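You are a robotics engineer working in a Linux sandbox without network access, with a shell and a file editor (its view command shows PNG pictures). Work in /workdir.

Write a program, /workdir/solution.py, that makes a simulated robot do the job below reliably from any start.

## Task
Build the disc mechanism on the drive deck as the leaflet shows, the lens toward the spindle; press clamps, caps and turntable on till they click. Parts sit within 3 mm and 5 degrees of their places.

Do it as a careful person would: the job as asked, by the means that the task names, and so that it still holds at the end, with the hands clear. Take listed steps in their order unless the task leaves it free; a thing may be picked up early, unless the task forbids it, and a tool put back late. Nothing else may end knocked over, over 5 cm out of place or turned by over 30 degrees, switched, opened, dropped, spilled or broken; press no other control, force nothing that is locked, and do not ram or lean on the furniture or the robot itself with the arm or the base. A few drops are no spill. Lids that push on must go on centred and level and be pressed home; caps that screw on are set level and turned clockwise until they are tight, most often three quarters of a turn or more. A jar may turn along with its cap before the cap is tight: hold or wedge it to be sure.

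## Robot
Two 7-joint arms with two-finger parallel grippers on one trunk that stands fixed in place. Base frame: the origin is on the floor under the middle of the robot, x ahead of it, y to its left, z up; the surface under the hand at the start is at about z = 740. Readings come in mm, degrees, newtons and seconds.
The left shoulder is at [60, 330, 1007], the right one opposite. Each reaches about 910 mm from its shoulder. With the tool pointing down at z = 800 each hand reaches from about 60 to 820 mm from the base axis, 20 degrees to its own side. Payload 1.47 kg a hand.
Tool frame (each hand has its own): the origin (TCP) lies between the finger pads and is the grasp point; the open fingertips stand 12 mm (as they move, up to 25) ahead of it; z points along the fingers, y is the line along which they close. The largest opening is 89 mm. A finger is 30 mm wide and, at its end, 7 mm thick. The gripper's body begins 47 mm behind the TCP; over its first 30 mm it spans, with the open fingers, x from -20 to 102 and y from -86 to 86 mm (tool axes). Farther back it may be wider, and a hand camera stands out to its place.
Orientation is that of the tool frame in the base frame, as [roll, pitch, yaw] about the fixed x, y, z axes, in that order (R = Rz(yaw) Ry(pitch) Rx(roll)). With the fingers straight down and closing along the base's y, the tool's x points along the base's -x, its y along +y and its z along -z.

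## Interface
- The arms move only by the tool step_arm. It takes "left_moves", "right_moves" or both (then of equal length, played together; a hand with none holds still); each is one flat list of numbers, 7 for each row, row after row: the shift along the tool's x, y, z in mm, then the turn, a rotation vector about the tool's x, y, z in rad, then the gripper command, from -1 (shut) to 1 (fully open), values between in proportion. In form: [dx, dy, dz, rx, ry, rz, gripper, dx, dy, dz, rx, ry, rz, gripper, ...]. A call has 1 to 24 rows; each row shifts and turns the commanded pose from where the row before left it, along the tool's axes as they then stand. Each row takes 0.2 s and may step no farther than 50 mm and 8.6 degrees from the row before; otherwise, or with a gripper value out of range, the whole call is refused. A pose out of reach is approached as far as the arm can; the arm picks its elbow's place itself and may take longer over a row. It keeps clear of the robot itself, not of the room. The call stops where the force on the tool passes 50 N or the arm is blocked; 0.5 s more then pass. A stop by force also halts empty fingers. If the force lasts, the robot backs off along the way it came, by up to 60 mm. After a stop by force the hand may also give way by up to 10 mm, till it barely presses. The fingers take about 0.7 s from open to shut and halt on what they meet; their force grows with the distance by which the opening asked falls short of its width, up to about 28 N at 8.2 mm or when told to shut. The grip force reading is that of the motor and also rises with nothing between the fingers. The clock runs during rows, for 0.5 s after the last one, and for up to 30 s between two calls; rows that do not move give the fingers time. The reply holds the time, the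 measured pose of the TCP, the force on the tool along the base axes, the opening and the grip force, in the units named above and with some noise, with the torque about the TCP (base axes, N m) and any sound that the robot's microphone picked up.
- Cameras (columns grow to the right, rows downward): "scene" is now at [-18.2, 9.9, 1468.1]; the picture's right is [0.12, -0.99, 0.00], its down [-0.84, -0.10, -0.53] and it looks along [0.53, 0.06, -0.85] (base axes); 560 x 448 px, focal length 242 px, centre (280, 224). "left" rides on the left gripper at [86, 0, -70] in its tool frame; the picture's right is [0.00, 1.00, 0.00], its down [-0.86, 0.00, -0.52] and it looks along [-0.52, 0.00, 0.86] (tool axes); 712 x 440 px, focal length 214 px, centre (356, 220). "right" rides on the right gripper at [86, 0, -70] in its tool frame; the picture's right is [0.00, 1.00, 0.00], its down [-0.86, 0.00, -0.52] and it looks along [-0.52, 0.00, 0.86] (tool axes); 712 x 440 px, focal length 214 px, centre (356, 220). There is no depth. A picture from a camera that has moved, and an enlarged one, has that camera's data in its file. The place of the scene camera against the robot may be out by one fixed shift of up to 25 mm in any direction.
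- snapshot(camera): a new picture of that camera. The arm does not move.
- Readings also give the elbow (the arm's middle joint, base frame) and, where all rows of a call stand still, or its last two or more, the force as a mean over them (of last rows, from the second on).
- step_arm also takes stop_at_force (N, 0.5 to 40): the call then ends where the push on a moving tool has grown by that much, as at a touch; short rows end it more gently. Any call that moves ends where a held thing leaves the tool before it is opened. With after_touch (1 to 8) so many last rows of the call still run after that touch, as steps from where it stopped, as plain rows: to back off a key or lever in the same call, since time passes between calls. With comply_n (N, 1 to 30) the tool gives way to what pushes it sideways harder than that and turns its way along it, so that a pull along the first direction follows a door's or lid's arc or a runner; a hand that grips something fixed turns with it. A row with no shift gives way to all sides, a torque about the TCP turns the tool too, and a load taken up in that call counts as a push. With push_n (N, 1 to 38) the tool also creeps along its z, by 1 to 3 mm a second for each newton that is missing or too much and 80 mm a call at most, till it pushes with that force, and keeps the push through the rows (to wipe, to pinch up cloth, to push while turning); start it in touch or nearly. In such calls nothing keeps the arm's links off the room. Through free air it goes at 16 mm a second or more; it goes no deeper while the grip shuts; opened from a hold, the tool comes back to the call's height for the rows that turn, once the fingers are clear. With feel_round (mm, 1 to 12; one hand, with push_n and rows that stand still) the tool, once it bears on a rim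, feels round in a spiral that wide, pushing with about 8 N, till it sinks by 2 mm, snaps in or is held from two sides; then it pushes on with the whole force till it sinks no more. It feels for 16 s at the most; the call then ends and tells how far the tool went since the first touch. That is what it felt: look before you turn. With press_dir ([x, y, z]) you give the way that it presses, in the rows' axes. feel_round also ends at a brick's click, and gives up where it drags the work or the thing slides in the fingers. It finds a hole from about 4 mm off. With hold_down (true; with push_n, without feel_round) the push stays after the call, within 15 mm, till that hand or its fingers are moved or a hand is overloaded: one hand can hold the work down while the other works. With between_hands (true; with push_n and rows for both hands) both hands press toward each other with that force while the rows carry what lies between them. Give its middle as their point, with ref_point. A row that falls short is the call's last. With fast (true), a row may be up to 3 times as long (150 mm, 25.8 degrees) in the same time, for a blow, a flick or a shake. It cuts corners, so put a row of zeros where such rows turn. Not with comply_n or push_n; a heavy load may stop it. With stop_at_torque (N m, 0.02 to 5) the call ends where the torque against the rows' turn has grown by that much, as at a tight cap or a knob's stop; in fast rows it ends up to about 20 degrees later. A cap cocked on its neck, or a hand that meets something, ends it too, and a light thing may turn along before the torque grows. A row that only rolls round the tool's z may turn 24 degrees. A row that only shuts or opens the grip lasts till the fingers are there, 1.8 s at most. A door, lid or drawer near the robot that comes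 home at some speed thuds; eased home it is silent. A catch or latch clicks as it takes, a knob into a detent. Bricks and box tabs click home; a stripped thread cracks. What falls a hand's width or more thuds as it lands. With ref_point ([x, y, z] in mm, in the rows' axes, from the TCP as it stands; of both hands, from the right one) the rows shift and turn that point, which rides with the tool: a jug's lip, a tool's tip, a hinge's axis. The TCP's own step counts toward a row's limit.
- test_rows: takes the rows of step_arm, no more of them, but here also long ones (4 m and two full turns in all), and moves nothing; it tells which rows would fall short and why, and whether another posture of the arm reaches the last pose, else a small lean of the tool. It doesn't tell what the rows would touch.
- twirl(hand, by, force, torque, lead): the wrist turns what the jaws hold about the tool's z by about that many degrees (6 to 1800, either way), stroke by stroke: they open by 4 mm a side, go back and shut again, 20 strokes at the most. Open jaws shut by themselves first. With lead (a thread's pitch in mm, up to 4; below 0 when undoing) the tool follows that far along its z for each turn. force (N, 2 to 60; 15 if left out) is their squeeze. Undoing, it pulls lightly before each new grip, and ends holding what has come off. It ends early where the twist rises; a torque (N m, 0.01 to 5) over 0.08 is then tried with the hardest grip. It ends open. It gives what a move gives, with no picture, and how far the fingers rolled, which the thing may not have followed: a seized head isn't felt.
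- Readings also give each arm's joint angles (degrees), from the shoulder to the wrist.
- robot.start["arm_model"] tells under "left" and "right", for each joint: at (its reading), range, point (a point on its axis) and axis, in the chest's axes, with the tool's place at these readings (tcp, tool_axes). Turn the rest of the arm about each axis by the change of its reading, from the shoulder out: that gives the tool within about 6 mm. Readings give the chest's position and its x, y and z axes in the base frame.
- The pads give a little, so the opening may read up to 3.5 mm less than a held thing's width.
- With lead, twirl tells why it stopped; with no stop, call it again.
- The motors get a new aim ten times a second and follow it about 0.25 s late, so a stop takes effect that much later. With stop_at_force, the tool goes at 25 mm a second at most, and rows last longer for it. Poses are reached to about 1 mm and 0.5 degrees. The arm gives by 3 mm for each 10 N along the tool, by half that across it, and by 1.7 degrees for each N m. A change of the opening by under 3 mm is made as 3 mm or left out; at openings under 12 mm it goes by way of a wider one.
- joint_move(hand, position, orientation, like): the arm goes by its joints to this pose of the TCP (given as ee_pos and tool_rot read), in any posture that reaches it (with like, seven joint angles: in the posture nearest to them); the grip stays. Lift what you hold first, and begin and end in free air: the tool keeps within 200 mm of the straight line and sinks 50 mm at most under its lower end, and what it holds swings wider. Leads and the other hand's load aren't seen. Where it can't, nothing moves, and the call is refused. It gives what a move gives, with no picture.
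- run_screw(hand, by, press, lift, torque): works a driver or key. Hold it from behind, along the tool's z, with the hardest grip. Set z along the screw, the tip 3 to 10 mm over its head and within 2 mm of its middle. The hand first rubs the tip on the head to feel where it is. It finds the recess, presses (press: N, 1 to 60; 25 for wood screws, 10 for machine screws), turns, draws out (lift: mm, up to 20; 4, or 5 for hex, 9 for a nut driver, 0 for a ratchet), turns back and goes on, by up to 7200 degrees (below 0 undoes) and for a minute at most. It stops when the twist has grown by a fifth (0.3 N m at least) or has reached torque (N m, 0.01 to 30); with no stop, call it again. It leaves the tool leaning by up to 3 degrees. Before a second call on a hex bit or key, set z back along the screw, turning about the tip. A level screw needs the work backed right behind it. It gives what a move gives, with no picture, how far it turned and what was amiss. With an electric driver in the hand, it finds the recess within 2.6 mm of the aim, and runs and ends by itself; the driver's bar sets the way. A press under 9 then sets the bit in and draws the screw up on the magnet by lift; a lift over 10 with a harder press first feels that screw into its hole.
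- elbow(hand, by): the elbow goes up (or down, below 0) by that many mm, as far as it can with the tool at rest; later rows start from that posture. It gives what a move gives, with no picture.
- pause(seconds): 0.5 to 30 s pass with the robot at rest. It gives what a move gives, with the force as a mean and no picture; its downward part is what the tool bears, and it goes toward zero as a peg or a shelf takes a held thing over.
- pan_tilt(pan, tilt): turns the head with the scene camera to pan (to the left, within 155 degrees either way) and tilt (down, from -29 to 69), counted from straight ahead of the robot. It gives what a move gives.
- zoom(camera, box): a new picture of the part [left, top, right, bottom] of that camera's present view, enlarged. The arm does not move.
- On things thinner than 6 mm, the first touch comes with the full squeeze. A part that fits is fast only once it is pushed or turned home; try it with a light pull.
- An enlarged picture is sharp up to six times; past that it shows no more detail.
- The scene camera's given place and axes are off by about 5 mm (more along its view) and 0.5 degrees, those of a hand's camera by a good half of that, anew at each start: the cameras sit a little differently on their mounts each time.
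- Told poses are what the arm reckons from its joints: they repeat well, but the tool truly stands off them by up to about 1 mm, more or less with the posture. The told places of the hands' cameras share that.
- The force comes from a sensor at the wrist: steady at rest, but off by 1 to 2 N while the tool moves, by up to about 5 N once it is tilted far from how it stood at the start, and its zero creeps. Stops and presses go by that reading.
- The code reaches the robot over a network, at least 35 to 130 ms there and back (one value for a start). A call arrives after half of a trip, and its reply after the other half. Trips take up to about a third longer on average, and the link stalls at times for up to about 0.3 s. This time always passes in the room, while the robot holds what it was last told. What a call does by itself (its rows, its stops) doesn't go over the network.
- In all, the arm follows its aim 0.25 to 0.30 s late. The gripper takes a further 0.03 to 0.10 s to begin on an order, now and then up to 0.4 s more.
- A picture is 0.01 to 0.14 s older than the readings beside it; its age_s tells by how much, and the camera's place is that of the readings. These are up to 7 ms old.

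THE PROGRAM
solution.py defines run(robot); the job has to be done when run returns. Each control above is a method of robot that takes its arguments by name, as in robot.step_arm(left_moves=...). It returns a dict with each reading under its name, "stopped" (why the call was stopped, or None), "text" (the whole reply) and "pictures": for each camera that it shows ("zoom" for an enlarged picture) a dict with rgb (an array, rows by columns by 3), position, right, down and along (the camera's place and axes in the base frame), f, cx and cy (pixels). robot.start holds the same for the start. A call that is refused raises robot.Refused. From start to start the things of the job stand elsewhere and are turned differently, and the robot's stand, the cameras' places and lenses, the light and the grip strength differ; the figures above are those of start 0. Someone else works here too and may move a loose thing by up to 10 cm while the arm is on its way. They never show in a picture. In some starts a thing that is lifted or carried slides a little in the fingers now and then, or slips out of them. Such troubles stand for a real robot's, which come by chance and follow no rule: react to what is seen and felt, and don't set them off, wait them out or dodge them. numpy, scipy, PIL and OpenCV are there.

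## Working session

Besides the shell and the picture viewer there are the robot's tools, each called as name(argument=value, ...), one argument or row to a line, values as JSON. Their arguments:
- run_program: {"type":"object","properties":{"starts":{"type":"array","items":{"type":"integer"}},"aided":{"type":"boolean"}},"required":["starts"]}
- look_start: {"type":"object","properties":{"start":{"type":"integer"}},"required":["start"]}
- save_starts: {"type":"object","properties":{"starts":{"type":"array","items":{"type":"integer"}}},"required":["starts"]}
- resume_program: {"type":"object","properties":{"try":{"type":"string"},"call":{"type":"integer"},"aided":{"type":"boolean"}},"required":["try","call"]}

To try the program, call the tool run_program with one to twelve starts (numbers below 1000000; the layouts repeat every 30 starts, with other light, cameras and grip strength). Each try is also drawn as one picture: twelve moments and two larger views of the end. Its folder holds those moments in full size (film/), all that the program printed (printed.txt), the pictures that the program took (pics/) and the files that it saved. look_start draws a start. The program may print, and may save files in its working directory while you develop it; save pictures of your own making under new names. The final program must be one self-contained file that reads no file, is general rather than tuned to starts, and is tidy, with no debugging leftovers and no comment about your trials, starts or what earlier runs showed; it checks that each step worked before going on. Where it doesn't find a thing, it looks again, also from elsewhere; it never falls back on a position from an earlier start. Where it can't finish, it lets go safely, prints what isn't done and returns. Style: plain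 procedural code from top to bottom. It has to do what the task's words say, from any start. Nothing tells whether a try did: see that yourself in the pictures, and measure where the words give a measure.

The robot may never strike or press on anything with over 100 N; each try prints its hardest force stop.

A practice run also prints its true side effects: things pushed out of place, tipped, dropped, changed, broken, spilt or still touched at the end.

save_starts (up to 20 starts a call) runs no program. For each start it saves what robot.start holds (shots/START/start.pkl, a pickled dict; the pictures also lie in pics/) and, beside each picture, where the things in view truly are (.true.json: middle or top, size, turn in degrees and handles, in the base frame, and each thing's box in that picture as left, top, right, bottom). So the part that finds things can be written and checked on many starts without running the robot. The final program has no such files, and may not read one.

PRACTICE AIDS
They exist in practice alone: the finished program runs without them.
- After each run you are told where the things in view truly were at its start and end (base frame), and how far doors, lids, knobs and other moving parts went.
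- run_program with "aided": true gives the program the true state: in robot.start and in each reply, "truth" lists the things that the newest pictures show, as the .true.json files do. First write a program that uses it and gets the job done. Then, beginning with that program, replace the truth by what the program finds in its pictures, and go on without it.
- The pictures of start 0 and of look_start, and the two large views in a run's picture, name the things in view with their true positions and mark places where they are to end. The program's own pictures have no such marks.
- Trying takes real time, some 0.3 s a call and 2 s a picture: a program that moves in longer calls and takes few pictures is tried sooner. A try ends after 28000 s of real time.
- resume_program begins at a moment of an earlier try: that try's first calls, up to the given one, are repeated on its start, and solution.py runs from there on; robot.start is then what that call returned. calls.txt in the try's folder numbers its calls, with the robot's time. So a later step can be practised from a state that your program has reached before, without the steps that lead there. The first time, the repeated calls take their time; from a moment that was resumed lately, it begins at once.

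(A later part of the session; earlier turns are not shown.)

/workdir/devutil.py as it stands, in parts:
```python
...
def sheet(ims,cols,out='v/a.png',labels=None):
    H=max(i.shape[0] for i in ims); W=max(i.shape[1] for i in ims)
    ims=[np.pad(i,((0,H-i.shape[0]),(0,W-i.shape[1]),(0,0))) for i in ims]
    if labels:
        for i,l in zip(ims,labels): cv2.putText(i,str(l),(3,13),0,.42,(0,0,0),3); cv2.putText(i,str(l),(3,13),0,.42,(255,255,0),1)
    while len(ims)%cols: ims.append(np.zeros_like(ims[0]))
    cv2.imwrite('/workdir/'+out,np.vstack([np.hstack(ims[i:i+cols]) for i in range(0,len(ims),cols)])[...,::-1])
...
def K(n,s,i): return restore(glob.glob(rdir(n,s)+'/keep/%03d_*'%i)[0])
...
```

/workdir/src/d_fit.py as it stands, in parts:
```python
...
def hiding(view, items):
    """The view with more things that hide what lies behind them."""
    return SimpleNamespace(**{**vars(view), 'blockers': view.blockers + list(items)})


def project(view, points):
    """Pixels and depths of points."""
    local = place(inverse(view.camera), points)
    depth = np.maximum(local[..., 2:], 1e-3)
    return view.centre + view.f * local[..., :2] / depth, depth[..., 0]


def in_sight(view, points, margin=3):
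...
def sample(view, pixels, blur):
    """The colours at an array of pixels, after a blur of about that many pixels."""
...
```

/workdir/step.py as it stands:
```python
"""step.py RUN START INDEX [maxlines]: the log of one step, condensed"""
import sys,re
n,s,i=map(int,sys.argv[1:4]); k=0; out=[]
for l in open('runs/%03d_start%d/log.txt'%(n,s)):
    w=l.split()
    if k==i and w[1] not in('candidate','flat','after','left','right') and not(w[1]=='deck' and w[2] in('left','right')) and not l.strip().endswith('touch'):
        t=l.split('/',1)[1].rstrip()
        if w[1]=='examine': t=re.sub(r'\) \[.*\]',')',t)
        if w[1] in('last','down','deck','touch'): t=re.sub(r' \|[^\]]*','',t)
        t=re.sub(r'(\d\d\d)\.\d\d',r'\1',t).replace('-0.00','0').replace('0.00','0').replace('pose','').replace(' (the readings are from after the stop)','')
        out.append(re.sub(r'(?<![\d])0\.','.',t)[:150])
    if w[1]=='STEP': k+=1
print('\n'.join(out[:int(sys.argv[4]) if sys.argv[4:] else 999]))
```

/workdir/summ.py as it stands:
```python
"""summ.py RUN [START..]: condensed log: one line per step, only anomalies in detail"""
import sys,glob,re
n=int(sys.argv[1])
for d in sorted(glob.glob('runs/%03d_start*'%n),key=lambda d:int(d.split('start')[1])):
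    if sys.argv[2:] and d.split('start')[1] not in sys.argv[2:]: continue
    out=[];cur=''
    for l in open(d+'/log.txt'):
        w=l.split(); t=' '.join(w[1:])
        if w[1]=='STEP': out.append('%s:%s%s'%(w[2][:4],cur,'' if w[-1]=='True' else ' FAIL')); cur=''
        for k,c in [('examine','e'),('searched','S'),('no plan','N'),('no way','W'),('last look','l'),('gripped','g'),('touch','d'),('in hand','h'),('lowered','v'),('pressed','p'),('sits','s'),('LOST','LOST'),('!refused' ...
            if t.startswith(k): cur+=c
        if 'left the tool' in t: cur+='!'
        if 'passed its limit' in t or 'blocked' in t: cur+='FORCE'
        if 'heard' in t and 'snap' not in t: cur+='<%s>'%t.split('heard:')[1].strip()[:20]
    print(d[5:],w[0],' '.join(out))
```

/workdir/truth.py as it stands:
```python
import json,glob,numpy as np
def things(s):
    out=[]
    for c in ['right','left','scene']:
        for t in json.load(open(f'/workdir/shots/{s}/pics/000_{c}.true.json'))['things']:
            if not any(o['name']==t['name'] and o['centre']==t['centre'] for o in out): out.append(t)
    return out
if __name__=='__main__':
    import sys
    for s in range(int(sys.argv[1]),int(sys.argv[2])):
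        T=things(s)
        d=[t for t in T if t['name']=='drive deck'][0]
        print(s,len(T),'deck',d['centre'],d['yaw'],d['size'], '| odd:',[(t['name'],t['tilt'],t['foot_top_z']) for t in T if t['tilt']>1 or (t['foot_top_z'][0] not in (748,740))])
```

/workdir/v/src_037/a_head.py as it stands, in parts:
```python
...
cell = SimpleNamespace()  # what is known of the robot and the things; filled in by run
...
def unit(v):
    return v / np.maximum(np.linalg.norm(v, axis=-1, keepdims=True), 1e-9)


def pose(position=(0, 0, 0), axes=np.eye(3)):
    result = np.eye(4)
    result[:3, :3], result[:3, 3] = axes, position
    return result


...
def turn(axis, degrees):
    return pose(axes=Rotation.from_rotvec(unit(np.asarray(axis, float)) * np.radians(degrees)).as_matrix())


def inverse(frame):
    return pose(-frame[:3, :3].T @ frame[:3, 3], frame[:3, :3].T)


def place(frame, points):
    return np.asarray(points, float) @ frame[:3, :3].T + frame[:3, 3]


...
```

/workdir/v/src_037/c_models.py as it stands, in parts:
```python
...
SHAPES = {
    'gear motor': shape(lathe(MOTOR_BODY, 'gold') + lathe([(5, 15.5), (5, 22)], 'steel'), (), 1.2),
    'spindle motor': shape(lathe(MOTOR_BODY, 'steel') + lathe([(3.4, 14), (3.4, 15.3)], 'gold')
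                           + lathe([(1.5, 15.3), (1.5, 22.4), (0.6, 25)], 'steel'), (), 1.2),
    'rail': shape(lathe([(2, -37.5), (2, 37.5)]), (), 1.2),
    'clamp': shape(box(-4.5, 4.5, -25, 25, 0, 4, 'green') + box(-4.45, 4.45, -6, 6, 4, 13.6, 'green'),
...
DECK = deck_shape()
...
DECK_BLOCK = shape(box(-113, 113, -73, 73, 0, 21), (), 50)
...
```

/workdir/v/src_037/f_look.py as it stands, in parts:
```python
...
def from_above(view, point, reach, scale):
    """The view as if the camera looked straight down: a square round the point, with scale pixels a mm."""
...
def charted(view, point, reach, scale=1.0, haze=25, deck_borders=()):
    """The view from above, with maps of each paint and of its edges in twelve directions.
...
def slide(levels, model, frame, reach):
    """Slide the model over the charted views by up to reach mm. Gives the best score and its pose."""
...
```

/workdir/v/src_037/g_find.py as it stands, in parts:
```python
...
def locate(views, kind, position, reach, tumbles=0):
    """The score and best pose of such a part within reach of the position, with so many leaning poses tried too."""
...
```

run_program(
  starts=[77,78,79,90,91,92,93,94,95,100,102,106],
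)

```text
start 77: the program ran to its end; ended at 925 s after 768 calls; force stops 0; side effects: none; picture: runs/037_start77/film.png
truly, at the start (base frame, mm): drive deck middle [584.0, -41.0, 777.0], turned -168.0 degrees; silver spindle motor middle [489.0, -228.0, 760.0], turned 34.0 degrees; gold gear motor middle [463.0, -324.0, 759.0], turned 61.0 degrees; gold gear motor middle [584.0, -291.0, 759.0], turned -164.0 degrees; large cream gear middle [578.0, 160.0, 755.0], turned -171.0 degrees; white gear middle [436.0, 312.0, 755.0], turned -115.0 degrees; orange gear middle [433.0, 238.0, 755.0], turned 61.0 degrees; small blue gear middle [587.0, 395.0, 747.0], turned -3.0 degrees; steel guide rail middle [638.0, -210.0, 756.0], turned -72.0 degrees; steel guide rail middle [696.0, -307.0, 750.0], turned -153.0 degrees; laser pickup middle [558.0, -216.0, 757.0], turned -172.0 degrees; red gear cap middle [588.0, 259.0, 754.0], turned 107.0 degrees; red gear cap middle [552.0, 266.0, 754.0], turned -158.0 degrees; green rail clamp middle [466.0, -420.0, 752.0], turned 138.0 degrees; green rail clamp middle [436.0, -171.0, 752.0], turned 170.0 degrees; black turntable middle [657.0, 286.0, 755.0], turned -45.0 degrees
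truly, at the end (base frame, mm): drive deck middle [584.0, -42.0, 777.0], turned -168.0 degrees; silver spindle motor middle [580.0, -32.0, 780.0], turned 30.0 degrees; gold gear motor middle [508.0, -97.0, 779.0], turned 43.0 degrees; gold gear motor middle [661.0, 21.0, 779.0], turned -120.0 degrees; large cream gear middle [656.0, -33.0, 791.0], turned 171.0 degrees; white gear middle [532.0, -92.0, 791.0], turned -118.0 degrees; orange gear middle [644.0, 10.0, 791.0], turned 102.0 degrees; small blue gear middle [628.0, -64.0, 791.0], turned 39.0 degrees; steel guide rail middle [516.0, -26.0, 780.0], turned -168.0 degrees; steel guide rail middle [524.0, -65.0, 780.0], turned 12.0 degrees; laser pickup middle [520.0, -46.0, 783.0], turned -168.0 degrees; red gear cap middle [532.0, -92.0, 805.0], turned 73.0 degrees; red gear cap middle [656.0, -33.0, 805.0], turned 169.0 degrees; green rail clamp middle [487.0, -52.0, 789.0], turned -167.0 degrees; green rail clamp middle [553.0, -38.0, 789.0], turned -168.0 degrees; black turntable middle [580.0, -32.0, 791.0], turned -51.0 degrees
The mechanism is built.

start 78: the program ran to its end; ended at 1056 s after 787 calls; force stops 0; side effects: none; picture: runs/037_start78/film.png
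truly, at the start (base frame, mm): drive deck middle [569.0, -58.0, 777.0], turned 79.0 degrees; silver spindle motor middle [462.0, -352.0, 760.0], turned -153.0 degrees; gold gear motor middle [468.0, -438.0, 752.0], turned 167.0 degrees; gold gear motor middle [409.0, -329.0, 759.0], turned 26.0 degrees; large cream gear middle [677.0, 122.0, 755.0], turned -99.0 degrees; white gear middle [568.0, 129.0, 755.0], turned 85.0 degrees; orange gear middle [496.0, 238.0, 755.0], turned -73.0 degrees; small blue gear middle [542.0, 378.0, 747.0], turned -25.0 degrees; steel guide rail middle [596.0, -372.0, 750.0], turned -68.0 degrees; steel guide rail middle [714.0, -235.0, 750.0], turned -126.0 degrees; laser pickup middle [520.0, -436.0, 756.0], turned 12.0 degrees; red gear cap middle [787.0, 211.0, 754.0], turned -119.0 degrees; red gear cap middle [524.0, 330.0, 754.0], turned 78.0 degrees; green rail clamp middle [652.0, -186.0, 752.0], turned 179.0 degrees; green rail clamp middle [549.0, -348.0, 752.0], turned 170.0 degrees; black turntable middle [632.0, 190.0, 755.0], turned -114.0 degrees
truly, at the end (base frame, mm): drive deck middle [570.0, -58.0, 777.0], turned 79.0 degrees; silver spindle motor middle [580.0, -57.0, 780.0], turned -73.0 degrees; gold gear motor middle [549.0, 35.0, 779.0], turned -94.0 degrees; gold gear motor middle [597.0, -153.0, 779.0], turned 107.0 degrees; large cream gear middle [549.0, -127.0, 791.0], turned -124.0 degrees; white gear middle [544.0, 11.0, 791.0], turned 16.0 degrees; orange gear middle [594.0, -132.0, 791.0], turned -145.0 degrees; small blue gear middle [532.0, -90.0, 791.0], turned -80.0 degrees; steel guide rail middle [611.0, -1.0, 780.0], turned -101.0 degrees; steel guide rail middle [572.0, 7.0, 780.0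], turned -101.0 degrees; laser pickup middle [592.0, 3.0, 783.0], turned 79.0 degrees; red gear cap middle [549.0, -127.0, 805.0], turned -146.0 degrees; red gear cap middle [544.0, 10.0, 805.0], turned 50.0 degrees; green rail clamp middle [585.0, -30.0, 789.0], turned -101.0 degrees; green rail clamp middle [598.0, 37.0, 789.0], turned -101.0 degrees; black turntable middle [580.0, -57.0, 791.0], turned 177.0 degrees
The mechanism is built.

start 79: the program ran to its end; ended at 999 s after 786 calls; force stops 0; side effects: none; picture: runs/037_start79/film.png
truly, at the start (base frame, mm): drive deck middle [463.0, -85.0, 777.0], turned 83.0 degrees; silver spindle motor middle [483.0, -336.0, 760.0], turned 153.0 degrees; gold gear motor middle [359.0, -418.0, 759.0], turned 178.0 degrees; gold gear motor middle [463.0, -246.0, 759.0], turned 36.0 degrees; large cream gear middle [367.0, 144.0, 755.0], turned -151.0 degrees; white gear middle [583.0, 251.0, 755.0], turned 61.0 degrees; orange gear middle [423.0, 341.0, 747.0], turned -116.0 degrees; small blue gear middle [575.0, 87.0, 755.0], turned -164.0 degrees; steel guide rail middle [511.0, -441.0, 750.0], turned 131.0 degrees; steel guide rail middle [609.0, -362.0, 750.0], turned -11.0 degrees; laser pickup middle [385.0, -477.0, 757.0], turned -43.0 degrees; red gear cap middle [369.0, 239.0, 754.0], turned -121.0 degrees; red gear cap middle [567.0, 317.0, 746.0], turned -36.0 degrees; green rail clamp middle [399.0, -302.0, 752.0], turned -140.0 degrees; green rail clamp middle [351.0, -365.0, 752.0], turned -4.0 degrees; black turntable middle [435.0, 74.0, 755.0], turned 87.0 degrees
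truly, at the end (base frame, mm): drive deck middle [464.0, -86.0, 777.0], turned 83.0 degrees; silver spindle motor middle [474.0, -85.0, 780.0], turned -119.0 degrees; gold gear motor middle [437.0, 6.0, 779.0], turned -85.0 degrees; gold gear motor middle [497.0, -179.0, 779.0], turned 29.0 degrees; large cream gear middle [448.0, -156.0, 791.0], turned 172.0 degrees; white gear middle [434.0, -19.0, 791.0], turned -7.0 degrees; orange gear middle [492.0, -159.0, 791.0], turned 163.0 degrees; small blue gear middle [428.0, -119.0, 791.0], turned 174.0 degrees; steel guide rail middle [462.0, -21.0, 780.0], turned 83.0 degrees; steel guide rail middle [501.0, -26.0, 780.0], turned 83.0 degrees; laser pickup middle [481.0, -24.0, 783.0], turned 83.0 degrees; red gear cap middle [448.0, -156.0, 805.0], turned -160.0 degrees; red gear cap middle [434.0, -19.0, 805.0], turned -70.0 degrees; green rail clamp middle [486.0, 10.0, 789.0], turned 83.0 degrees; green rail clamp middle [478.0, -57.0, 789.0], turned -97.0 degrees; black turntable middle [474.0, -85.0, 791.0], turned 41.0 degrees
The mechanism is built.

start 90: the program ran to its end; ended at 4896 s after 1456 calls; force stops 0; side effects: none; picture: runs/037_start90/film.png
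truly, at the start (base frame, mm): drive deck middle [452.0, -7.0, 777.0], turned -176.0 degrees; silver spindle motor middle [332.0, -168.0, 760.0], turned 139.0 degrees; gold gear motor middle [425.0, -299.0, 759.0], turned -1.0 degrees; gold gear motor middle [495.0, -317.0, 759.0], turned -176.0 degrees; large cream gear middle [499.0, 245.0, 755.0], turned -89.0 degrees; white gear middle [354.0, 262.0, 755.0], turned -66.0 degrees; orange gear middle [502.0, 432.0, 755.0], turned 30.0 degrees; small blue gear middle [508.0, 321.0, 755.0], turned -22.0 degrees; steel guide rail middle [461.0, -164.0, 750.0], turned 29.0 degrees; steel guide rail middle [595.0, -158.0, 750.0], turned -55.0 degrees; laser pickup middle [320.0, -266.0, 757.0], turned -180.0 degrees; red gear cap middle [420.0, 493.0, 746.0], turned 26.0 degrees; red gear cap middle [436.0, 237.0, 754.0], turned 11.0 degrees; green rail clamp middle [514.0, -233.0, 752.0], turned 129.0 degrees; green rail clamp middle [491.0, -281.0, 752.0], turned 117.0 degrees; black turntable middle [290.0, 327.0, 752.0], turned 64.0 degrees
truly, at the end (base frame, mm): drive deck middle [452.0, -7.0, 777.0], turned -176.0 degrees; silver spindle motor middle [450.0, 2.0, 780.0], turned 113.0 degrees; gold gear motor middle [536.0, 44.0, 779.0], turned 33.0 degrees; gold gear motor middle [369.0, -52.0, 779.0], turned -156.0 degrees; large cream gear middle [499.0, 245.0, 755.0], turned -89.0 degrees; white gear middle [354.0, 262.0, 755.0], turned -66.0 degrees; orange gear middle [502.0, 432.0, 755.0], turned 30.0 degrees; small blue gear middle [508.0, 321.0, 755.0], turned -22.0 degrees; steel guide rail middle [375.0, -88.0, 750.0], turned 4.0 degrees; steel guide rail middle [389.0, -22.0, 780.0], turned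 4.0 degrees; laser pickup middle [320.0, -266.0, 757.0], turned -180.0 degrees; red gear cap middle [420.0, 493.0, 746.0], turned 26.0 degrees; red gear cap middle [436.0, 237.0, 754.0], turned 11.0 degrees; green rail clamp middle [514.0, -233.0, 752.0], turned 129.0 degrees; green rail clamp middle [492.0, -281.0, 752.0], turned 117.0 degrees; black turntable middle [290.0, 327.0, 752.0], turned 64.0 degrees
Not fitted: rail, clamp, clamp, pickup, cream gear, orange gear, white gear, blue gear, cap, cap, turntable

start 91: the program ran to its end; ended at 993 s after 794 calls; force stops 0; side effects: none; picture: runs/037_start91/film.png
truly, at the start (base frame, mm): drive deck middle [535.0, 37.0, 777.0], turned -11.0 degrees; silver spindle motor middle [459.0, -156.0, 760.0], turned 27.0 degrees; gold gear motor middle [695.0, -318.0, 759.0], turned -9.0 degrees; gold gear motor middle [577.0, -191.0, 759.0], turned 148.0 degrees; large cream gear middle [397.0, 427.0, 747.0], turned -155.0 degrees; white gear middle [435.0, 226.0, 755.0], turned -36.0 degrees; orange gear middle [355.0, 291.0, 755.0], turned 111.0 degrees; small blue gear middle [480.0, 455.0, 747.0], turned 159.0 degrees; steel guide rail middle [638.0, -385.0, 747.0], turned -99.0 degrees; steel guide rail middle [755.0, -226.0, 750.0], turned 28.0 degrees; laser pickup middle [522.0, -265.0, 757.0], turned 43.0 degrees; red gear cap middle [368.0, 233.0, 754.0], turned 154.0 degrees; red gear cap middle [543.0, 191.0, 754.0], turned -21.0 degrees; green rail clamp middle [541.0, -345.0, 752.0], turned -36.0 degrees; green rail clamp middle [620.0, -132.0, 752.0], turned 148.0 degrees; black turntable middle [594.0, 338.0, 755.0], turned 2.0 degrees
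truly, at the end (base frame, mm): drive deck middle [535.0, 37.0, 777.0], turned -11.0 degrees; silver spindle motor middle [535.0, 27.0, 780.0], turned -20.0 degrees; gold gear motor middle [441.0, 10.0, 779.0], turned 9.0 degrees; gold gear motor middle [628.0, 58.0, 779.0], turned 92.0 degrees; large cream gear middle [466.0, 57.0, 791.0], turned 149.0 degrees; white gear middle [603.0, 63.0, 791.0], turned -48.0 degrees; orange gear middle [461.0, 13.0, 791.0], turned 116.0 degrees; small blue gear middle [504.0, 75.0, 791.0], turned 164.0 degrees; steel guide rail middle [593.0, -4.0, 780.0], turned -11.0 degrees; steel guide rail middle [600.0, 35.0, 780.0], turned 169.0 degrees; laser pickup middle [596.0, 16.0, 783.0], turned -11.0 degrees; red gear cap middle [603.0, 63.0, 805.0], turned 142.0 degrees; red gear cap middle [466.0, 57.0, 805.0], turned -47.0 degrees; green rail clamp middle [563.0, 22.0, 789.0], turned -11.0 degrees; green rail clamp middle [630.0, 9.0, 789.0], turned 169.0 degrees; black turntable middle [535.0, 27.0, 791.0], turned -24.0 degrees
The mechanism is built.

start 92: the program ran to its end; ended at 1057 s after 826 calls; force stops 0; side effects: none; picture: runs/037_start92/film.png
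truly, at the start (base frame, mm): drive deck middle [577.0, 49.0, 777.0], turned 100.0 degrees; silver spindle motor middle [501.0, -205.0, 760.0], turned -129.0 degrees; gold gear motor middle [489.0, -380.0, 755.0], turned 143.0 degrees; gold gear motor middle [453.0, -254.0, 759.0], turned 21.0 degrees; large cream gear middle [463.0, 199.0, 755.0], turned 155.0 degrees; white gear middle [312.0, 36.0, 753.0], turned -161.0 degrees; orange gear middle [338.0, 370.0, 755.0], turned -142.0 degrees; small blue gear middle [311.0, 265.0, 755.0], turned -152.0 degrees; steel guide rail middle [526.0, -140.0, 750.0], turned 46.0 degrees; steel guide rail middle [655.0, -258.0, 750.0], turned 78.0 degrees; laser pickup middle [406.0, -189.0, 757.0], turned -70.0 degrees; red gear cap middle [502.0, 373.0, 754.0], turned -144.0 degrees; red gear cap middle [322.0, 184.0, 754.0], turned 156.0 degrees; green rail clamp middle [431.0, -326.0, 752.0], turned -98.0 degrees; green rail clamp middle [572.0, -295.0, 752.0], turned -6.0 degrees; black turntable middle [431.0, 397.0, 753.0], turned 51.0 degrees
truly, at the end (base frame, mm): drive deck middle [578.0, 49.0, 777.0], turned 100.0 degrees; silver spindle motor middle [587.0, 53.0, 780.0], turned -43.0 degrees; gold gear motor middle [525.0, 128.0, 779.0], turned -94.0 degrees; gold gear motor middle [637.0, -30.0, 779.0], turned 31.0 degrees; large cream gear middle [583.0, -23.0, 791.0], turned 120.0 degrees; white gear middle [529.0, 104.0, 791.0], turned -114.0 degrees; orange gear middle [627.0, -12.0, 791.0], turned 137.0 degrees; small blue gear middle [554.0, 6.0, 791.0], turned 113.0 degrees; steel guide rail middle [556.0, 110.0, 780.0], turned 100.0 degrees; steel guide rail middle [596.0, 117.0, 780.0],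 turned 100.0 degrees; laser pickup middle [576.0, 114.0, 783.0], turned 100.0 degrees; red gear cap middle [529.0, 103.0, 805.0], turned -164.0 degrees; red gear cap middle [583.0, -23.0, 805.0], turned 124.0 degrees; green rail clamp middle [570.0, 147.0, 789.0], turned -81.0 degrees; green rail clamp middle [582.0, 80.0, 789.0], turned 100.0 degrees; black turntable middle [587.0, 53.0, 791.0], turned -98.0 degrees
The white gear slipped out of the fingers; looking for it.
The mechanism is built.

start 93: the program ran to its end; ended at 957 s after 768 calls; force stops 0; side effects: none; picture: runs/037_start93/film.png
truly, at the start (base frame, mm): drive deck middle [490.0, 187.0, 777.0], turned 5.0 degrees; silver spindle motor middle [483.0, -6.0, 760.0], turned -140.0 degrees; gold gear motor middle [558.0, 31.0, 759.0], turned 17.0 degrees; gold gear motor middle [382.0, -197.0, 755.0], turned -37.0 degrees; large cream gear middle [288.0, 554.0, 747.0], turned -53.0 degrees; white gear middle [468.0, 447.0, 755.0], turned -165.0 degrees; orange gear middle [346.0, 453.0, 755.0], turned -165.0 degrees; small blue gear middle [400.0, 481.0, 755.0], turned 80.0 degrees; steel guide rail middle [540.0, -239.0, 750.0], turned -18.0 degrees; steel guide rail middle [600.0, 1.0, 750.0], turned 98.0 degrees; laser pickup middle [459.0, 41.0, 757.0], turned -76.0 degrees; red gear cap middle [413.0, 424.0, 754.0], turned 161.0 degrees; green rail clamp middle [427.0, -128.0, 752.0], turned 176.0 degrees; green rail clamp middle [406.0, 2.0, 752.0], turned 20.0 degrees; black turntable middle [391.0, 374.0, 755.0], turned 41.0 degrees; pale grey work mat middle [483.0, 136.0, 750.0], turned -78.0 degrees
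truly, at the end (base frame, mm): drive deck middle [490.0, 187.0, 777.0], turned 5.0 degrees; silver spindle motor middle [493.0, 176.0, 780.0], turned -92.0 degrees; gold gear motor middle [407.0, 134.0, 779.0], turned 52.0 degrees; gold gear motor middle [573.0, 232.0, 779.0], turned 76.0 degrees; large cream gear middle [418.0, 187.0, 791.0], turned -124.0 degrees; white gear middle [548.0, 230.0, 791.0], turned 170.0 degrees; orange gear middle [425.0, 143.0, 791.0], turned -176.0 degrees; small blue gear middle [449.0, 214.0, 791.0], turned 85.0 degrees; steel guide rail middle [553.0, 202.0, 780.0], turned 5.0 degrees; steel guide rail middle [557.0, 162.0, 780.0], turned -175.0 degrees; laser pickup middle [555.0, 182.0, 783.0], turned 5.0 degrees; red gear cap middle [418.0, 187.0, 805.0], turned 124.0 degrees; red gear cap middle [548.0, 230.0, 805.0], turned 176.0 degrees; green rail clamp middle [589.0, 185.0, 789.0], turned -175.0 degrees; green rail clamp middle [521.0, 179.0, 789.0], turned -175.0 degrees; black turntable middle [493.0, 176.0, 791.0], turned 14.0 degrees
The mechanism is built.

start 94: the program ran to its end; ended at 1034 s after 776 calls; force stops 0; side effects: none; picture: runs/037_start94/film.png
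truly, at the start (base frame, mm): drive deck middle [482.0, 95.0, 777.0], turned -3.0 degrees; silver spindle motor middle [422.0, -274.0, 760.0], turned 3.0 degrees; gold gear motor middle [363.0, -299.0, 759.0], turned -176.0 degrees; gold gear motor middle [534.0, -303.0, 759.0], turned -171.0 degrees; large cream gear middle [486.0, 242.0, 755.0], turned 152.0 degrees; white gear middle [389.0, 349.0, 755.0], turned -77.0 degrees; orange gear middle [391.0, 423.0, 755.0], turned 113.0 degrees; small blue gear middle [472.0, 419.0, 755.0], turned -77.0 degrees; steel guide rail middle [497.0, -34.0, 750.0], turned -161.0 degrees; steel guide rail middle [562.0, -40.0, 750.0], turned 162.0 degrees; laser pickup middle [419.0, -37.0, 757.0], turned -145.0 degrees; red gear cap middle [517.0, 434.0, 754.0], turned 2.0 degrees; red gear cap middle [312.0, 371.0, 754.0], turned 49.0 degrees; green rail clamp middle [430.0, -185.0, 752.0], turned -168.0 degrees; green rail clamp middle [475.0, -283.0, 752.0], turned 24.0 degrees; black turntable middle [318.0, 332.0, 755.0], turned 106.0 degrees
truly, at the end (base frame, mm): drive deck middle [482.0, 95.0, 777.0], turned -3.0 degrees; silver spindle motor middle [484.0, 85.0, 780.0], turned -11.0 degrees; gold gear motor middle [393.0, 54.0, 779.0], turned -119.0 degrees; gold gear motor middle [571.0, 129.0, 779.0], turned 157.0 degrees; large cream gear middle [410.0, 105.0, 791.0], turned 134.0 degrees; white gear middle [546.0, 130.0, 791.0], turned -93.0 degrees; orange gear middle [412.0, 60.0, 791.0], turned 111.0 degrees; small blue gear middle [445.0, 128.0, 791.0], turned -64.0 degrees; steel guide rail middle [545.0, 62.0, 780.0], turned 177.0 degrees; steel guide rail middle [546.0, 102.0, 780.0], turned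 177.0 degrees; laser pickup middle [546.0, 82.0, 783.0], turned -2.0 degrees; red gear cap middle [546.0, 130.0, 805.0], turned -31.0 degrees; red gear cap middle [410.0, 105.0, 805.0], turned -1.0 degrees; green rail clamp middle [512.0, 83.0, 789.0], turned 178.0 degrees; green rail clamp middle [580.0, 80.0, 789.0], turned -3.0 degrees; black turntable middle [484.0, 85.0, 791.0], turned 88.0 degrees
The mechanism is built.

start 95: the program ran to its end; ended at 1177 s after 844 calls; force stops 0; side effects: none; picture: runs/037_start95/film.png
truly, at the start (base frame, mm): drive deck middle [611.0, -72.0, 777.0], turned -94.0 degrees; silver spindle motor middle [494.0, -454.0, 756.0], turned 176.0 degrees; gold gear motor middle [434.0, -362.0, 759.0], turned 103.0 degrees; gold gear motor middle [595.0, -403.0, 759.0], turned 132.0 degrees; large cream gear middle [560.0, 194.0, 755.0], turned -68.0 degrees; white gear middle [489.0, 305.0, 755.0], turned 88.0 degrees; orange gear middle [481.0, -147.0, 755.0], turned -172.0 degrees; small blue gear middle [692.0, 269.0, 755.0], turned -169.0 degrees; steel guide rail middle [541.0, -444.0, 750.0], turned 86.0 degrees; steel guide rail middle [668.0, -382.0, 750.0], turned -128.0 degrees; laser pickup middle [450.0, -302.0, 757.0], turned 151.0 degrees; red gear cap middle [607.0, 120.0, 754.0], turned -45.0 degrees; red gear cap middle [585.0, 281.0, 754.0], turned 171.0 degrees; green rail clamp middle [571.0, -255.0, 752.0], turned 0.0 degrees; green rail clamp middle [389.0, -280.0, 744.0], turned -173.0 degrees; black turntable middle [571.0, 380.0, 747.0], turned 12.0 degrees
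truly, at the end (base frame, mm): drive deck middle [611.0, -72.0, 777.0], turned -94.0 degrees; silver spindle motor middle [600.0, -73.0, 780.0], turned -11.0 degrees; gold gear motor middle [573.0, 19.0, 779.0], turned 173.0 degrees; gold gear motor middle [642.0, -162.0, 779.0], turned -158.0 degrees; large cream gear middle [623.0, -1.0, 791.0], turned -90.0 degrees; white gear middle [644.0, -137.0, 791.0], turned 69.0 degrees; orange gear middle [579.0, -1.0, 791.0], turned 158.0 degrees; small blue gear middle [644.0, -37.0, 791.0], turned 151.0 degrees; steel guide rail middle [576.0, -134.0, 780.0], turned 86.0 degrees; steel guide rail middle [616.0, -137.0, 780.0], turned -94.0 degrees; laser pickup middle [596.0, -136.0, 783.0], turned -94.0 degrees; red gear cap middle [623.0, -1.0, 805.0], turned -62.0 degrees; red gear cap middle [644.0, -137.0, 805.0], turned 132.0 degrees; green rail clamp middle [593.0, -169.0, 789.0], turned -94.0 degrees; green rail clamp middle [598.0, -101.0, 789.0], turned -94.0 degrees; black turntable middle [600.0, -73.0, 791.0], turned -62.0 degrees
The mechanism is built.

start 100: the program ran to its end; ended at 1032 s after 800 calls; force stops 0; side effects: none; picture: runs/037_start100/film.png
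truly, at the start (base frame, mm): drive deck middle [466.0, -49.0, 777.0], turned 49.0 degrees; silver spindle motor middle [419.0, -273.0, 760.0], turned 73.0 degrees; gold gear motor middle [370.0, -267.0, 759.0], turned 116.0 degrees; gold gear motor middle [335.0, -339.0, 759.0], turned 156.0 degrees; large cream gear middle [506.0, 267.0, 755.0], turned 156.0 degrees; white gear middle [562.0, 387.0, 747.0], turned 108.0 degrees; orange gear middle [562.0, 188.0, 755.0], turned -128.0 degrees; small blue gear middle [397.0, 315.0, 755.0], turned -175.0 degrees; steel guide rail middle [344.0, -391.0, 750.0], turned 13.0 degrees; steel guide rail middle [653.0, -34.0, 742.0], turned -96.0 degrees; laser pickup middle [468.0, -373.0, 757.0], turned -39.0 degrees; red gear cap middle [617.0, 282.0, 754.0], turned -145.0 degrees; red gear cap middle [511.0, 372.0, 746.0], turned 178.0 degrees; green rail clamp middle [285.0, -232.0, 744.0], turned -11.0 degrees; green rail clamp middle [310.0, -78.0, 751.0], turned 173.0 degrees; black turntable middle [392.0, 245.0, 755.0], turned 64.0 degrees
truly, at the end (base frame, mm): drive deck middle [466.0, -49.0, 777.0], turned 49.0 degrees; silver spindle motor middle [475.0, -54.0, 780.0], turned 107.0 degrees; gold gear motor middle [443.0, -145.0, 779.0], turned 75.0 degrees; gold gear motor middle [494.0, 42.0, 779.0], turned 175.0 degrees; large cream gear middle [414.0, -99.0, 791.0], turned 116.0 degrees; white gear middle [477.0, 23.0, 791.0], turned 69.0 degrees; orange gear middle [450.0, -126.0, 791.0], turned 132.0 degrees; small blue gear middle [418.0, -58.0, 791.0], turned 99.0 degrees; steel guide rail middle [501.0, 6.0, 780.0], turned 49.0 degrees; steel guide rail middle [530.0, -20.0, 780.0], turned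 49.0 degrees; laser pickup middle [516.0, -7.0, 783.0], turned 50.0 degrees; red gear cap middle [414.0, -99.0, 805.0], turned 159.0 degrees; red gear cap middle [478.0, 23.0, 805.0], turned 137.0 degrees; green rail clamp middle [537.0, 19.0, 789.0], turned 50.0 degrees; green rail clamp middle [493.0, -33.0, 789.0], turned 49.0 degrees; black turntable middle [475.0, -54.0, 791.0], turned -36.0 degrees
The mechanism is built.

start 102: the program ran to its end; ended at 935 s after 743 calls; force stops 0; side effects: none; picture: runs/037_start102/film.png
truly, at the start (base frame, mm): drive deck middle [403.0, 24.0, 777.0], turned 108.0 degrees; silver spindle motor middle [512.0, -331.0, 760.0], turned -152.0 degrees; gold gear motor middle [354.0, -272.0, 759.0], turned 139.0 degrees; gold gear motor middle [356.0, -200.0, 759.0], turned 95.0 degrees; large cream gear middle [403.0, 232.0, 755.0], turned -130.0 degrees; white gear middle [493.0, 333.0, 755.0], turned -155.0 degrees; orange gear middle [257.0, 312.0, 755.0], turned 154.0 degrees; small blue gear middle [345.0, 395.0, 755.0], turned 154.0 degrees; steel guide rail middle [427.0, -256.0, 750.0], turned 158.0 degrees; steel guide rail middle [559.0, -192.0, 757.0], turned -168.0 degrees; laser pickup middle [452.0, -316.0, 757.0], turned 17.0 degrees; red gear cap middle [265.0, 221.0, 754.0], turned -166.0 degrees; red gear cap middle [397.0, 458.0, 746.0], turned -77.0 degrees; green rail clamp middle [306.0, -191.0, 752.0], turned -157.0 degrees; green rail clamp middle [326.0, -333.0, 752.0], turned 52.0 degrees; black turntable middle [364.0, 340.0, 755.0], turned -117.0 degrees
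truly, at the end (base frame, mm): drive deck middle [403.0, 24.0, 777.0], turned 108.0 degrees; silver spindle motor middle [413.0, 29.0, 780.0], turned -43.0 degrees; gold gear motor middle [339.0, 95.0, 779.0], turned 97.0 degrees; gold gear motor middle [474.0, -45.0, 779.0], turned 114.0 degrees; large cream gear middle [419.0, -46.0, 791.0], turned -156.0 degrees; white gear middle [348.0, 71.0, 791.0], turned 148.0 degrees; orange gear middle [461.0, -29.0, 791.0], turned -128.0 degrees; small blue gear middle [386.0, -21.0, 791.0], turned 98.0 degrees; steel guide rail middle [374.0, 82.0, 780.0], turned 109.0 degrees; steel guide rail middle [412.0, 94.0, 780.0], turned -72.0 degrees; laser pickup middle [393.0, 88.0, 783.0], turned 109.0 degrees; red gear cap middle [420.0, -46.0, 805.0], turned 154.0 degrees; red gear cap middle [348.0, 71.0, 805.0], turned -134.0 degrees; green rail clamp middle [403.0, 56.0, 789.0], turned -71.0 degrees; green rail clamp middle [382.0, 121.0, 789.0], turned 109.0 degrees; black turntable middle [413.0, 29.0, 791.0], turned -173.0 degrees
The mechanism is built.

start 106: the program ran to its end; ended at 1003 s after 774 calls; force stops 0; side effects: none; picture: runs/037_start106/film.png
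truly, at the start (base frame, mm): drive deck middle [424.0, -32.0, 777.0], turned -156.0 degrees; silver spindle motor middle [379.0, -399.0, 760.0], turned -57.0 degrees; gold gear motor middle [426.0, -263.0, 759.0], turned -178.0 degrees; gold gear motor middle [515.0, -257.0, 759.0], turned 102.0 degrees; large cream gear middle [528.0, 255.0, 755.0], turned -153.0 degrees; white gear middle [284.0, 261.0, 755.0], turned -4.0 degrees; orange gear middle [419.0, 395.0, 747.0], turned -19.0 degrees; small blue gear middle [343.0, 346.0, 747.0], turned 24.0 degrees; steel guide rail middle [535.0, -450.0, 742.0], turned -134.0 degrees; steel guide rail middle [660.0, -256.0, 750.0], turned 124.0 degrees; laser pickup middle [594.0, -361.0, 757.0], turned 85.0 degrees; red gear cap middle [342.0, 114.0, 754.0], turned 112.0 degrees; red gear cap middle [338.0, 301.0, 754.0], turned 178.0 degrees; green rail clamp middle [554.0, -151.0, 752.0], turned -79.0 degrees; green rail clamp middle [441.0, -422.0, 752.0], turned 83.0 degrees; black turntable middle [424.0, 144.0, 755.0], turned 162.0 degrees
truly, at the end (base frame, mm): drive deck middle [424.0, -32.0, 777.0], turned -156.0 degrees; silver spindle motor middle [419.0, -24.0, 780.0], turned -15.0 degrees; gold gear motor middle [485.0, 45.0, 779.0], turned -95.0 degrees; gold gear motor middle [361.0, -103.0, 779.0], turned 81.0 degrees; large cream gear middle [493.0, -8.0, 791.0], turned -173.0 degrees; white gear middle [384.0, -92.0, 791.0], turned -36.0 degrees; orange gear middle [471.0, 31.0, 791.0], turned 5.0 degrees; small blue gear middle [471.0, -45.0, 791.0], turned -87.0 degrees; steel guide rail middle [354.0, -31.0, 780.0], turned -156.0 degrees; steel guide rail middle [370.0, -67.0, 780.0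], turned 24.0 degrees; laser pickup middle [361.0, -49.0, 783.0], turned -156.0 degrees; red gear cap middle [493.0, -8.0, 805.0], turned 109.0 degrees; red gear cap middle [384.0, -92.0, 805.0], turned 107.0 degrees; green rail clamp middle [331.0, -64.0, 789.0], turned -156.0 degrees; green rail clamp middle [393.0, -35.0, 789.0], turned 25.0 degrees; black turntable middle [419.0, -24.0, 791.0], turned -159.0 degrees
The mechanism is built.
```

```bash
cd /workdir && export OMP_NUM_THREADS=1 OPENBLAS_NUM_THREADS=1; python3 summ.py 37 | sed 's/\b[a-z]*:elghvs\b/./g; s/\b[a-z]*:elghvp*\b/./g; s/R//g; s/clam:elgdelghvp/./g; s/rail:elgv\b/./g'; grep -h " sag " runs/037*/log.txt | awk '{printf "%s ", $4}'; echo; grep -h "rail end" runs/037*/log.txt; python3 step.py 37 90 3 20;  python3 step.py 37 90 4 60 | cut -c1-130
```

```text
037_start77 1432/c766/k105 . . . rail:eeNelgv . . . . . . . . . . .
037_start78 1633/c785/k108 . gear:elgdelghvs . . rail:eelgv . clam:eeSelgdelghvp . . . . blue:eelghvs . . .
037_start79 1537/c784/k112 . . . . . clam:elgdelgdelghvp . . . . . . . cap:eeSeeSelghvp turn:elghvhvpp
037_start90 9176/c1454/k310 . . . . rail:eleeSeeSeeSeeSeeSeeSeeSeeSeeSeeSSeeSeSeeSeeSeeSeeSeeSSeeSeSeSeS FAIL
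037_start91 1493/c792/k108 . .!s . . rail:elelelgv . . . . . . . . . .
037_start92 1576/c824/k110 . . . . . clam:elgdelgdelghvp . . . . whit:elg!WLOSTeeSelghvs . . . .
037_start93 1410/c766/k106 . . . . . . . . . . . . . cap:elgdelghvpp .
037_start94 1527/c774/k112 . . spin:eeSelghvs . . . clam:elgdelgdelghvp . . . . . . . .
037_start95 1794/c842/k110 . . . . rail:elgdeelgv clam:elgdelgdelghvp clam:elgdelgdelghvp . . . . . . . .
037_start100 1489/c798/k109 . . . . . clam:elgdeleeelgdelghvp . . . . . . . . .
037_start102 1450/c741/k104 . . . . . . . . . . . . . . .
037_start106 1521/c772/k104 . gear:eelghvs . . . clam:eelgdelghvp . . . . whit:eelghvs . . . .
-0.15 0.15 0.15 -0.15 -0.25 -0.25 0.15 -0.25 -0.05 -0.05 -0.55 -0.15 -0.05 -0.35 -0.15 -0.55 1.05 -0.15 -0.25 0.15 -0.45 -0.45 0.95 -0.45 
756/c270/k37 rail end [0.00 0.00 -3.25] 1.05
799/c281/k37 rail end [-0.01 -0.50 0.00] 0.87
719/c285/k38 rail end [-0.00 0.25 -0.75] 0.94
715/c282/k37 rail end [-0.00 -0.25 -1.00] 0.92
751/c299/k41 rail end [0.00 0.00 0.50] 0.75
760/c267/k38 rail end [0.00 0.00 -1.75] 0.89
c224/k31 examine rail 5.84 .49 1.00 ([595 -159 749] z[-.58 .82 .02] h125.5) 0
c224/k31 planned []
c224/k31 plan right 10.16 87 True ([595 -159 764] z[0 0 -1.00] h35.2)
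c228/k31 last look .92 [-.29 .54 0]
c232/k32 down [-.14 -.32 -.40] [.10 -.20 .40]
c233/k32 bearing 1.30 [-.04 .18 -.84 | .19 .26 .05]
c235/k32 gripped 75.20 25.20 [-1.00 .70 5.80] [1.06 .68 .80 | -.06 .08 -.11]
c242/k32 deck .71 [.04 .38 .02]
c247/k33 lowered [.20 -.46 -.63 | .11 -.20 .43] [-.50 -.60 1.90]
c252/k33 deck .72 [.08 .09 .27]
c252/k34 rail .96 [.25 .50] -.02 .10
c252/k34 STEP rail True
c258/k36 examine rail 4.43 .52 1.00 ([462 -167 749] z[.87 .48 0] h29.2) 0
c258/k36 planned []
c258/k36 plan right 12.86 87 True ([464 -171 764] z[0 0 -1.00] h-61.3)
c262/k36 last look .10 [.14 -.12 0]
c271/k38 examine rail .52 .12 1.00 ([470 -179 755] z[.98 .08 .17] h6.1) 0
c271/k38 examine rail .52 .12 1.00 ([470 -179 755] z[.98 .08 .17] h6.1) 1200
c275/k39 searched rail ([658 103 741] z[0 1.00 0] h90.0)
c281/k40 examine rail 2.13 .32 1.00 ([669 120 742] z[.34 .94 0] h-106.5) 0
c281/k40 examine rail 2.13 .32 1.00 ([669 120 742] z[.34 .94 0] h-106.5) 1200
c316/k50 lead 2.67 ([564 439 746] z[.99 .05 .12] h3.0)
c316/k50 searched rail ([564 439 746] z[.99 .05 .12] h3.0)
c328/k51 examine rail 1.30 .25 1.00 ([570 441 741] z[1.00 -.03 -.06] h179.4) 0
c328/k51 examine rail 1.30 .25 1.00 ([570 441 741] z[1.00 -.03 -.06] h179.4) 1200
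c376/k63 lead 2.13 ([337 -263 749] z[0 1.00 0] h90.0)
c376/k63 lead 2.13 ([337 -263 749] z[0 1.00 0] h90.0)
c376/k63 searched rail ([337 -263 749] z[0 1.00 0] h90.0)
c382/k64 examine rail 2.32 .29 1.00 ([327 -276 748] z[-.01 1.00 .03] h90.2) 0
c382/k64 examine rail 2.32 .29 1.00 ([327 -276 748] z[-.01 1.00 .03] h90.2) 1200
c430/k76 lead 2.02 ([252 351 741] z[.71 .71 0] h45.0)
c430/k76 lead 2.02 ([252 351 741] z[.71 .71 0] h45.0)
c430/k76 searched rail ([252 351 741] z[.71 .71 0] h45.0)
c436/k77 examine rail .80 .18 1.00 ([268 337 742] z[-.51 .86 -.02] h-59.6) 0
c436/k77 examine rail .80 .18 1.00 ([268 337 742] z[-.51 .86 -.02] h-59.6) 1200
c486/k89 lead 2.21 ([262 84.45 746] z[-.99 -.05 .12] h-177.0)
c486/k89 lead 2.21 ([262 84.45 746] z[-.99 -.05 .12] h-177.0)
c486/k89 searched rail ([262 84.45 746] z[-.99 -.05 .12] h-177.0)
c495/k90 examine rail .44 .30 1.00 ([277 99.89 740] z[-.02 1.00 0] h-92.2) 0
c495/k90 examine rail .44 .30 1.00 ([277 99.89 740] z[-.02 1.00 0] h-92.2) 1200
c499/k91 searched rail ([570 -421 741] z[.63 .78 0] h51.0)
c511/k92 examine rail 2.91 .24 1.00 ([556 -436 743] z[.28 .96 .01] h74.0) 0
c511/k92 examine rail 2.91 .24 1.00 ([556 -436 743] z[.28 .96 .01] h74.0) 1200
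c559/k104 lead 2.12 ([251 440 741] z[.71 .71 0] h45.0)
c559/k104 lead 2.12 ([251 440 741] z[.71 .71 0] h45.0)
c559/k104 searched rail ([251 440 741] z[.71 .71 0] h45.0)
c568/k105 examine rail .21 .19 1.00 ([258 428 742] z[-.67 .74 -.01] h-47.9) 0
c568/k105 examine rail .21 .19 1.00 ([258 428 742] z[-.67 .74 -.01] h-47.9) 1200
c616/k117 lead 1.99 ([660 -81.96 741] z[0 1.00 0] h90.0)
c616/k117 lead 1.99 ([660 -81.96 741] z[0 1.00 0] h90.0)
c616/k117 searched rail ([660 -81.96 741] z[0 1.00 0] h90.0)
c622/k118 examine rail 1.86 .28 1.00 ([662 -64.96 740] z[-.06 1.00 .05] h94.9) 0
c622/k118 examine rail 1.86 .28 1.00 ([662 -64.96 740] z[-.06 1.00 .05] h94.9) 1200
c670/k130 lead 1.63 ([416 -362 741] z[0 1.00 0] h90.0)
c670/k130 lead 1.63 ([416 -362 741] z[0 1.00 0] h90.0)
c670/k130 searched rail ([416 -362 741] z[0 1.00 0] h90.0)
c679/k131 examine rail 1.42 .31 1.00 ([415 -375 740] z[-.01 1.00 .02] h90.5) 0
c679/k131 examine rail 1.42 .31 1.00 ([415 -375 740] z[-.01 1.00 .02] h90.5) 1200
c727/k143 lead 1.87 ([266 -130 749] z[-.97 .15 .21] h171.0)
c727/k143 lead 1.87 ([266 -130 749] z[-.97 .15 .21] h171.0)
c727/k143 searched rail ([266 -130 749] z[-.97 .15 .21] h171.0)
c782/k155 lead 1.76 ([562 441 749] z[.97 .10 .21] h6.0)
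c782/k155 lead 1.76 ([562 441 749] z[.97 .10 .21] h6.0)
c782/k155 searched rail ([562 441 749] z[.97 .10 .21] h6.0)
c788/k156 examine rail 1.47 .26 1.00 ([570 441 741] z[1.00 -.02 -.05] h179.5) 0
c788/k156 examine rail 1.47 .26 1.00 ([570 441 741] z[1.00 -.02 -.05] h179.5) 1200
c836/k168 lead 1.54 ([427 9.88 780] z[.05 -.99 .12] h-87.0)
c836/k168 lead 1.54 ([427 9.88 780] z[.05 -.99 .12] h-87.0)
c836/k168 searched rail ([427 9.88 780] z[.05 -.99 .12] h-87.0)
c842/k169 examine rail 1.86 .40 1.00 ([427 16.84 783] z[-.04 1.00 -.03] h-87.3) 1200
c890/k181 lead 1.29 ([262 80.94 746] z[.99 0 .12] h.0)
c890/k181 lead 1.29 ([262 80.94 746] z[.99 0 .12] h.0)
```

```bash
cd /workdir && export OMP_NUM_THREADS=1 OPENBLAS_NUM_THREADS=1 && ls runs/037_start90/keep | sed -n 36,64p | tr '\n' ' '; cat > q1.py <<'E'
from devutil import *
ims=[];labs=[]
T=pose([375,-88,750])@turn(Z,4)@turn(Y,90)
for i in range(38,64):
    d=K(37,90,i)
    for v in d['views']:
        pts=place(T,SHAPES['rail'].points)
        if in_sight(v,pts).mean()>.7:
            lv=from_above(v,T[:3,3],55,2.4); ims.append(np.clip(lv.rgb*1.3,0,255).astype('u1')); 
            hv=hiding(v,[(DECK_BLOCK,cell.deck)])
            labs.append('%d %s %.1f %.1f'%(i,d['tag'],locate([hv],'rail',T[:3,3],7)[0],slide([charted(v,T[:3,3],90,1.2)],SHAPES['rail'],T,2)[0]))
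print(place(inverse(cell.deck),T[:3,3]))
sheet(ims[:10],5,labels=labs)
E
python3 q1.py
```

```text
036_examine.pkl 037_last.pkl 038_examine.pkl 039_search.pkl 040_examine.pkl 041_search.pkl 042_tile.pkl 043_tile.pkl 044_tile.pkl 045_tile.pkl 046_search.pkl 047_tile.pkl 048_tile.pkl 049_tile.pkl 050_search.pkl 051_examine.pkl 052_search.pkl 053_tile.pkl 054_tile.pkl 055_tile.pkl 056_tile.pkl 057_search.pkl 058_tile.pkl 059_tile.pkl 060_tile.pkl 061_search.pkl 062_searchdeck.pkl 063_searchdeck.pkl 064_examine.pkl [83.49342551 74.58095445  2.        ]
```

View /workdir/v/a.png

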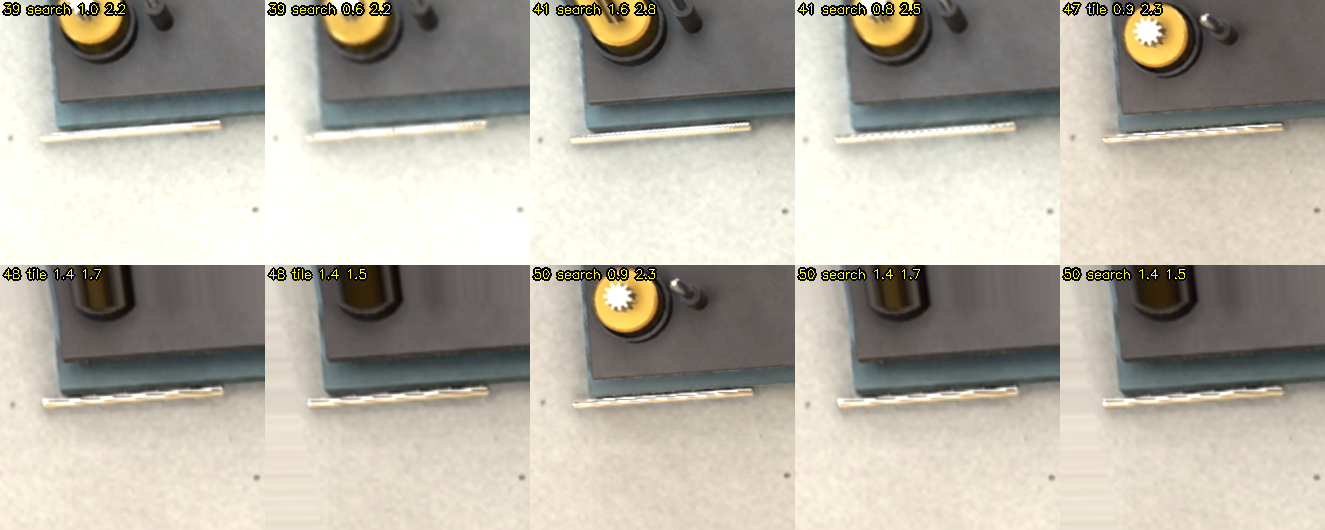

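```bash
cd /workdir && export OMP_NUM_THREADS=1 OPENBLAS_NUM_THREADS=1; cat > q1.py <<'E'
from devutil import *
ims=[];labs=[]
T=pose([375,-88,750])@turn(Z,4)@turn(Y,90); seen=set()
for i in list(range(38,120)):
    d=K(37,90,i)
    for v in d['views']:
        pts=place(T,SHAPES['rail'].points); key=tuple((v.camera[:3,3]/4).round())+tuple((v.centre/20).round())
        if in_sight(v,pts).mean()>.5 and key not in seen:
            seen.add(key)
            ax=place(cell.deck,np.array([0,74.3,2])+np.outer(np.arange(-150,150,.25),X))
            ac=unit(np.cross(cell.deck[:3,0],ax-v.camera[:3,3]))
            g=ax[None]+np.arange(-9,9,.25)[:,None,None]*ac
            im=sample(v,project(v,g)[0],.5); im[:3]=in_sight(hiding(v,[(DECK,cell.deck)]),ax)[:,None]*np.array([0,255,0])
            ims.append(im.astype('u1')); labs.append('%d %s %s'%(i,d['tag'],place(inverse(cell.deck),v.camera[:3,3]).round()))
sheet(ims[:12],1,labels=labs)
E
python3 q1.py
```

```text
(no output)
```

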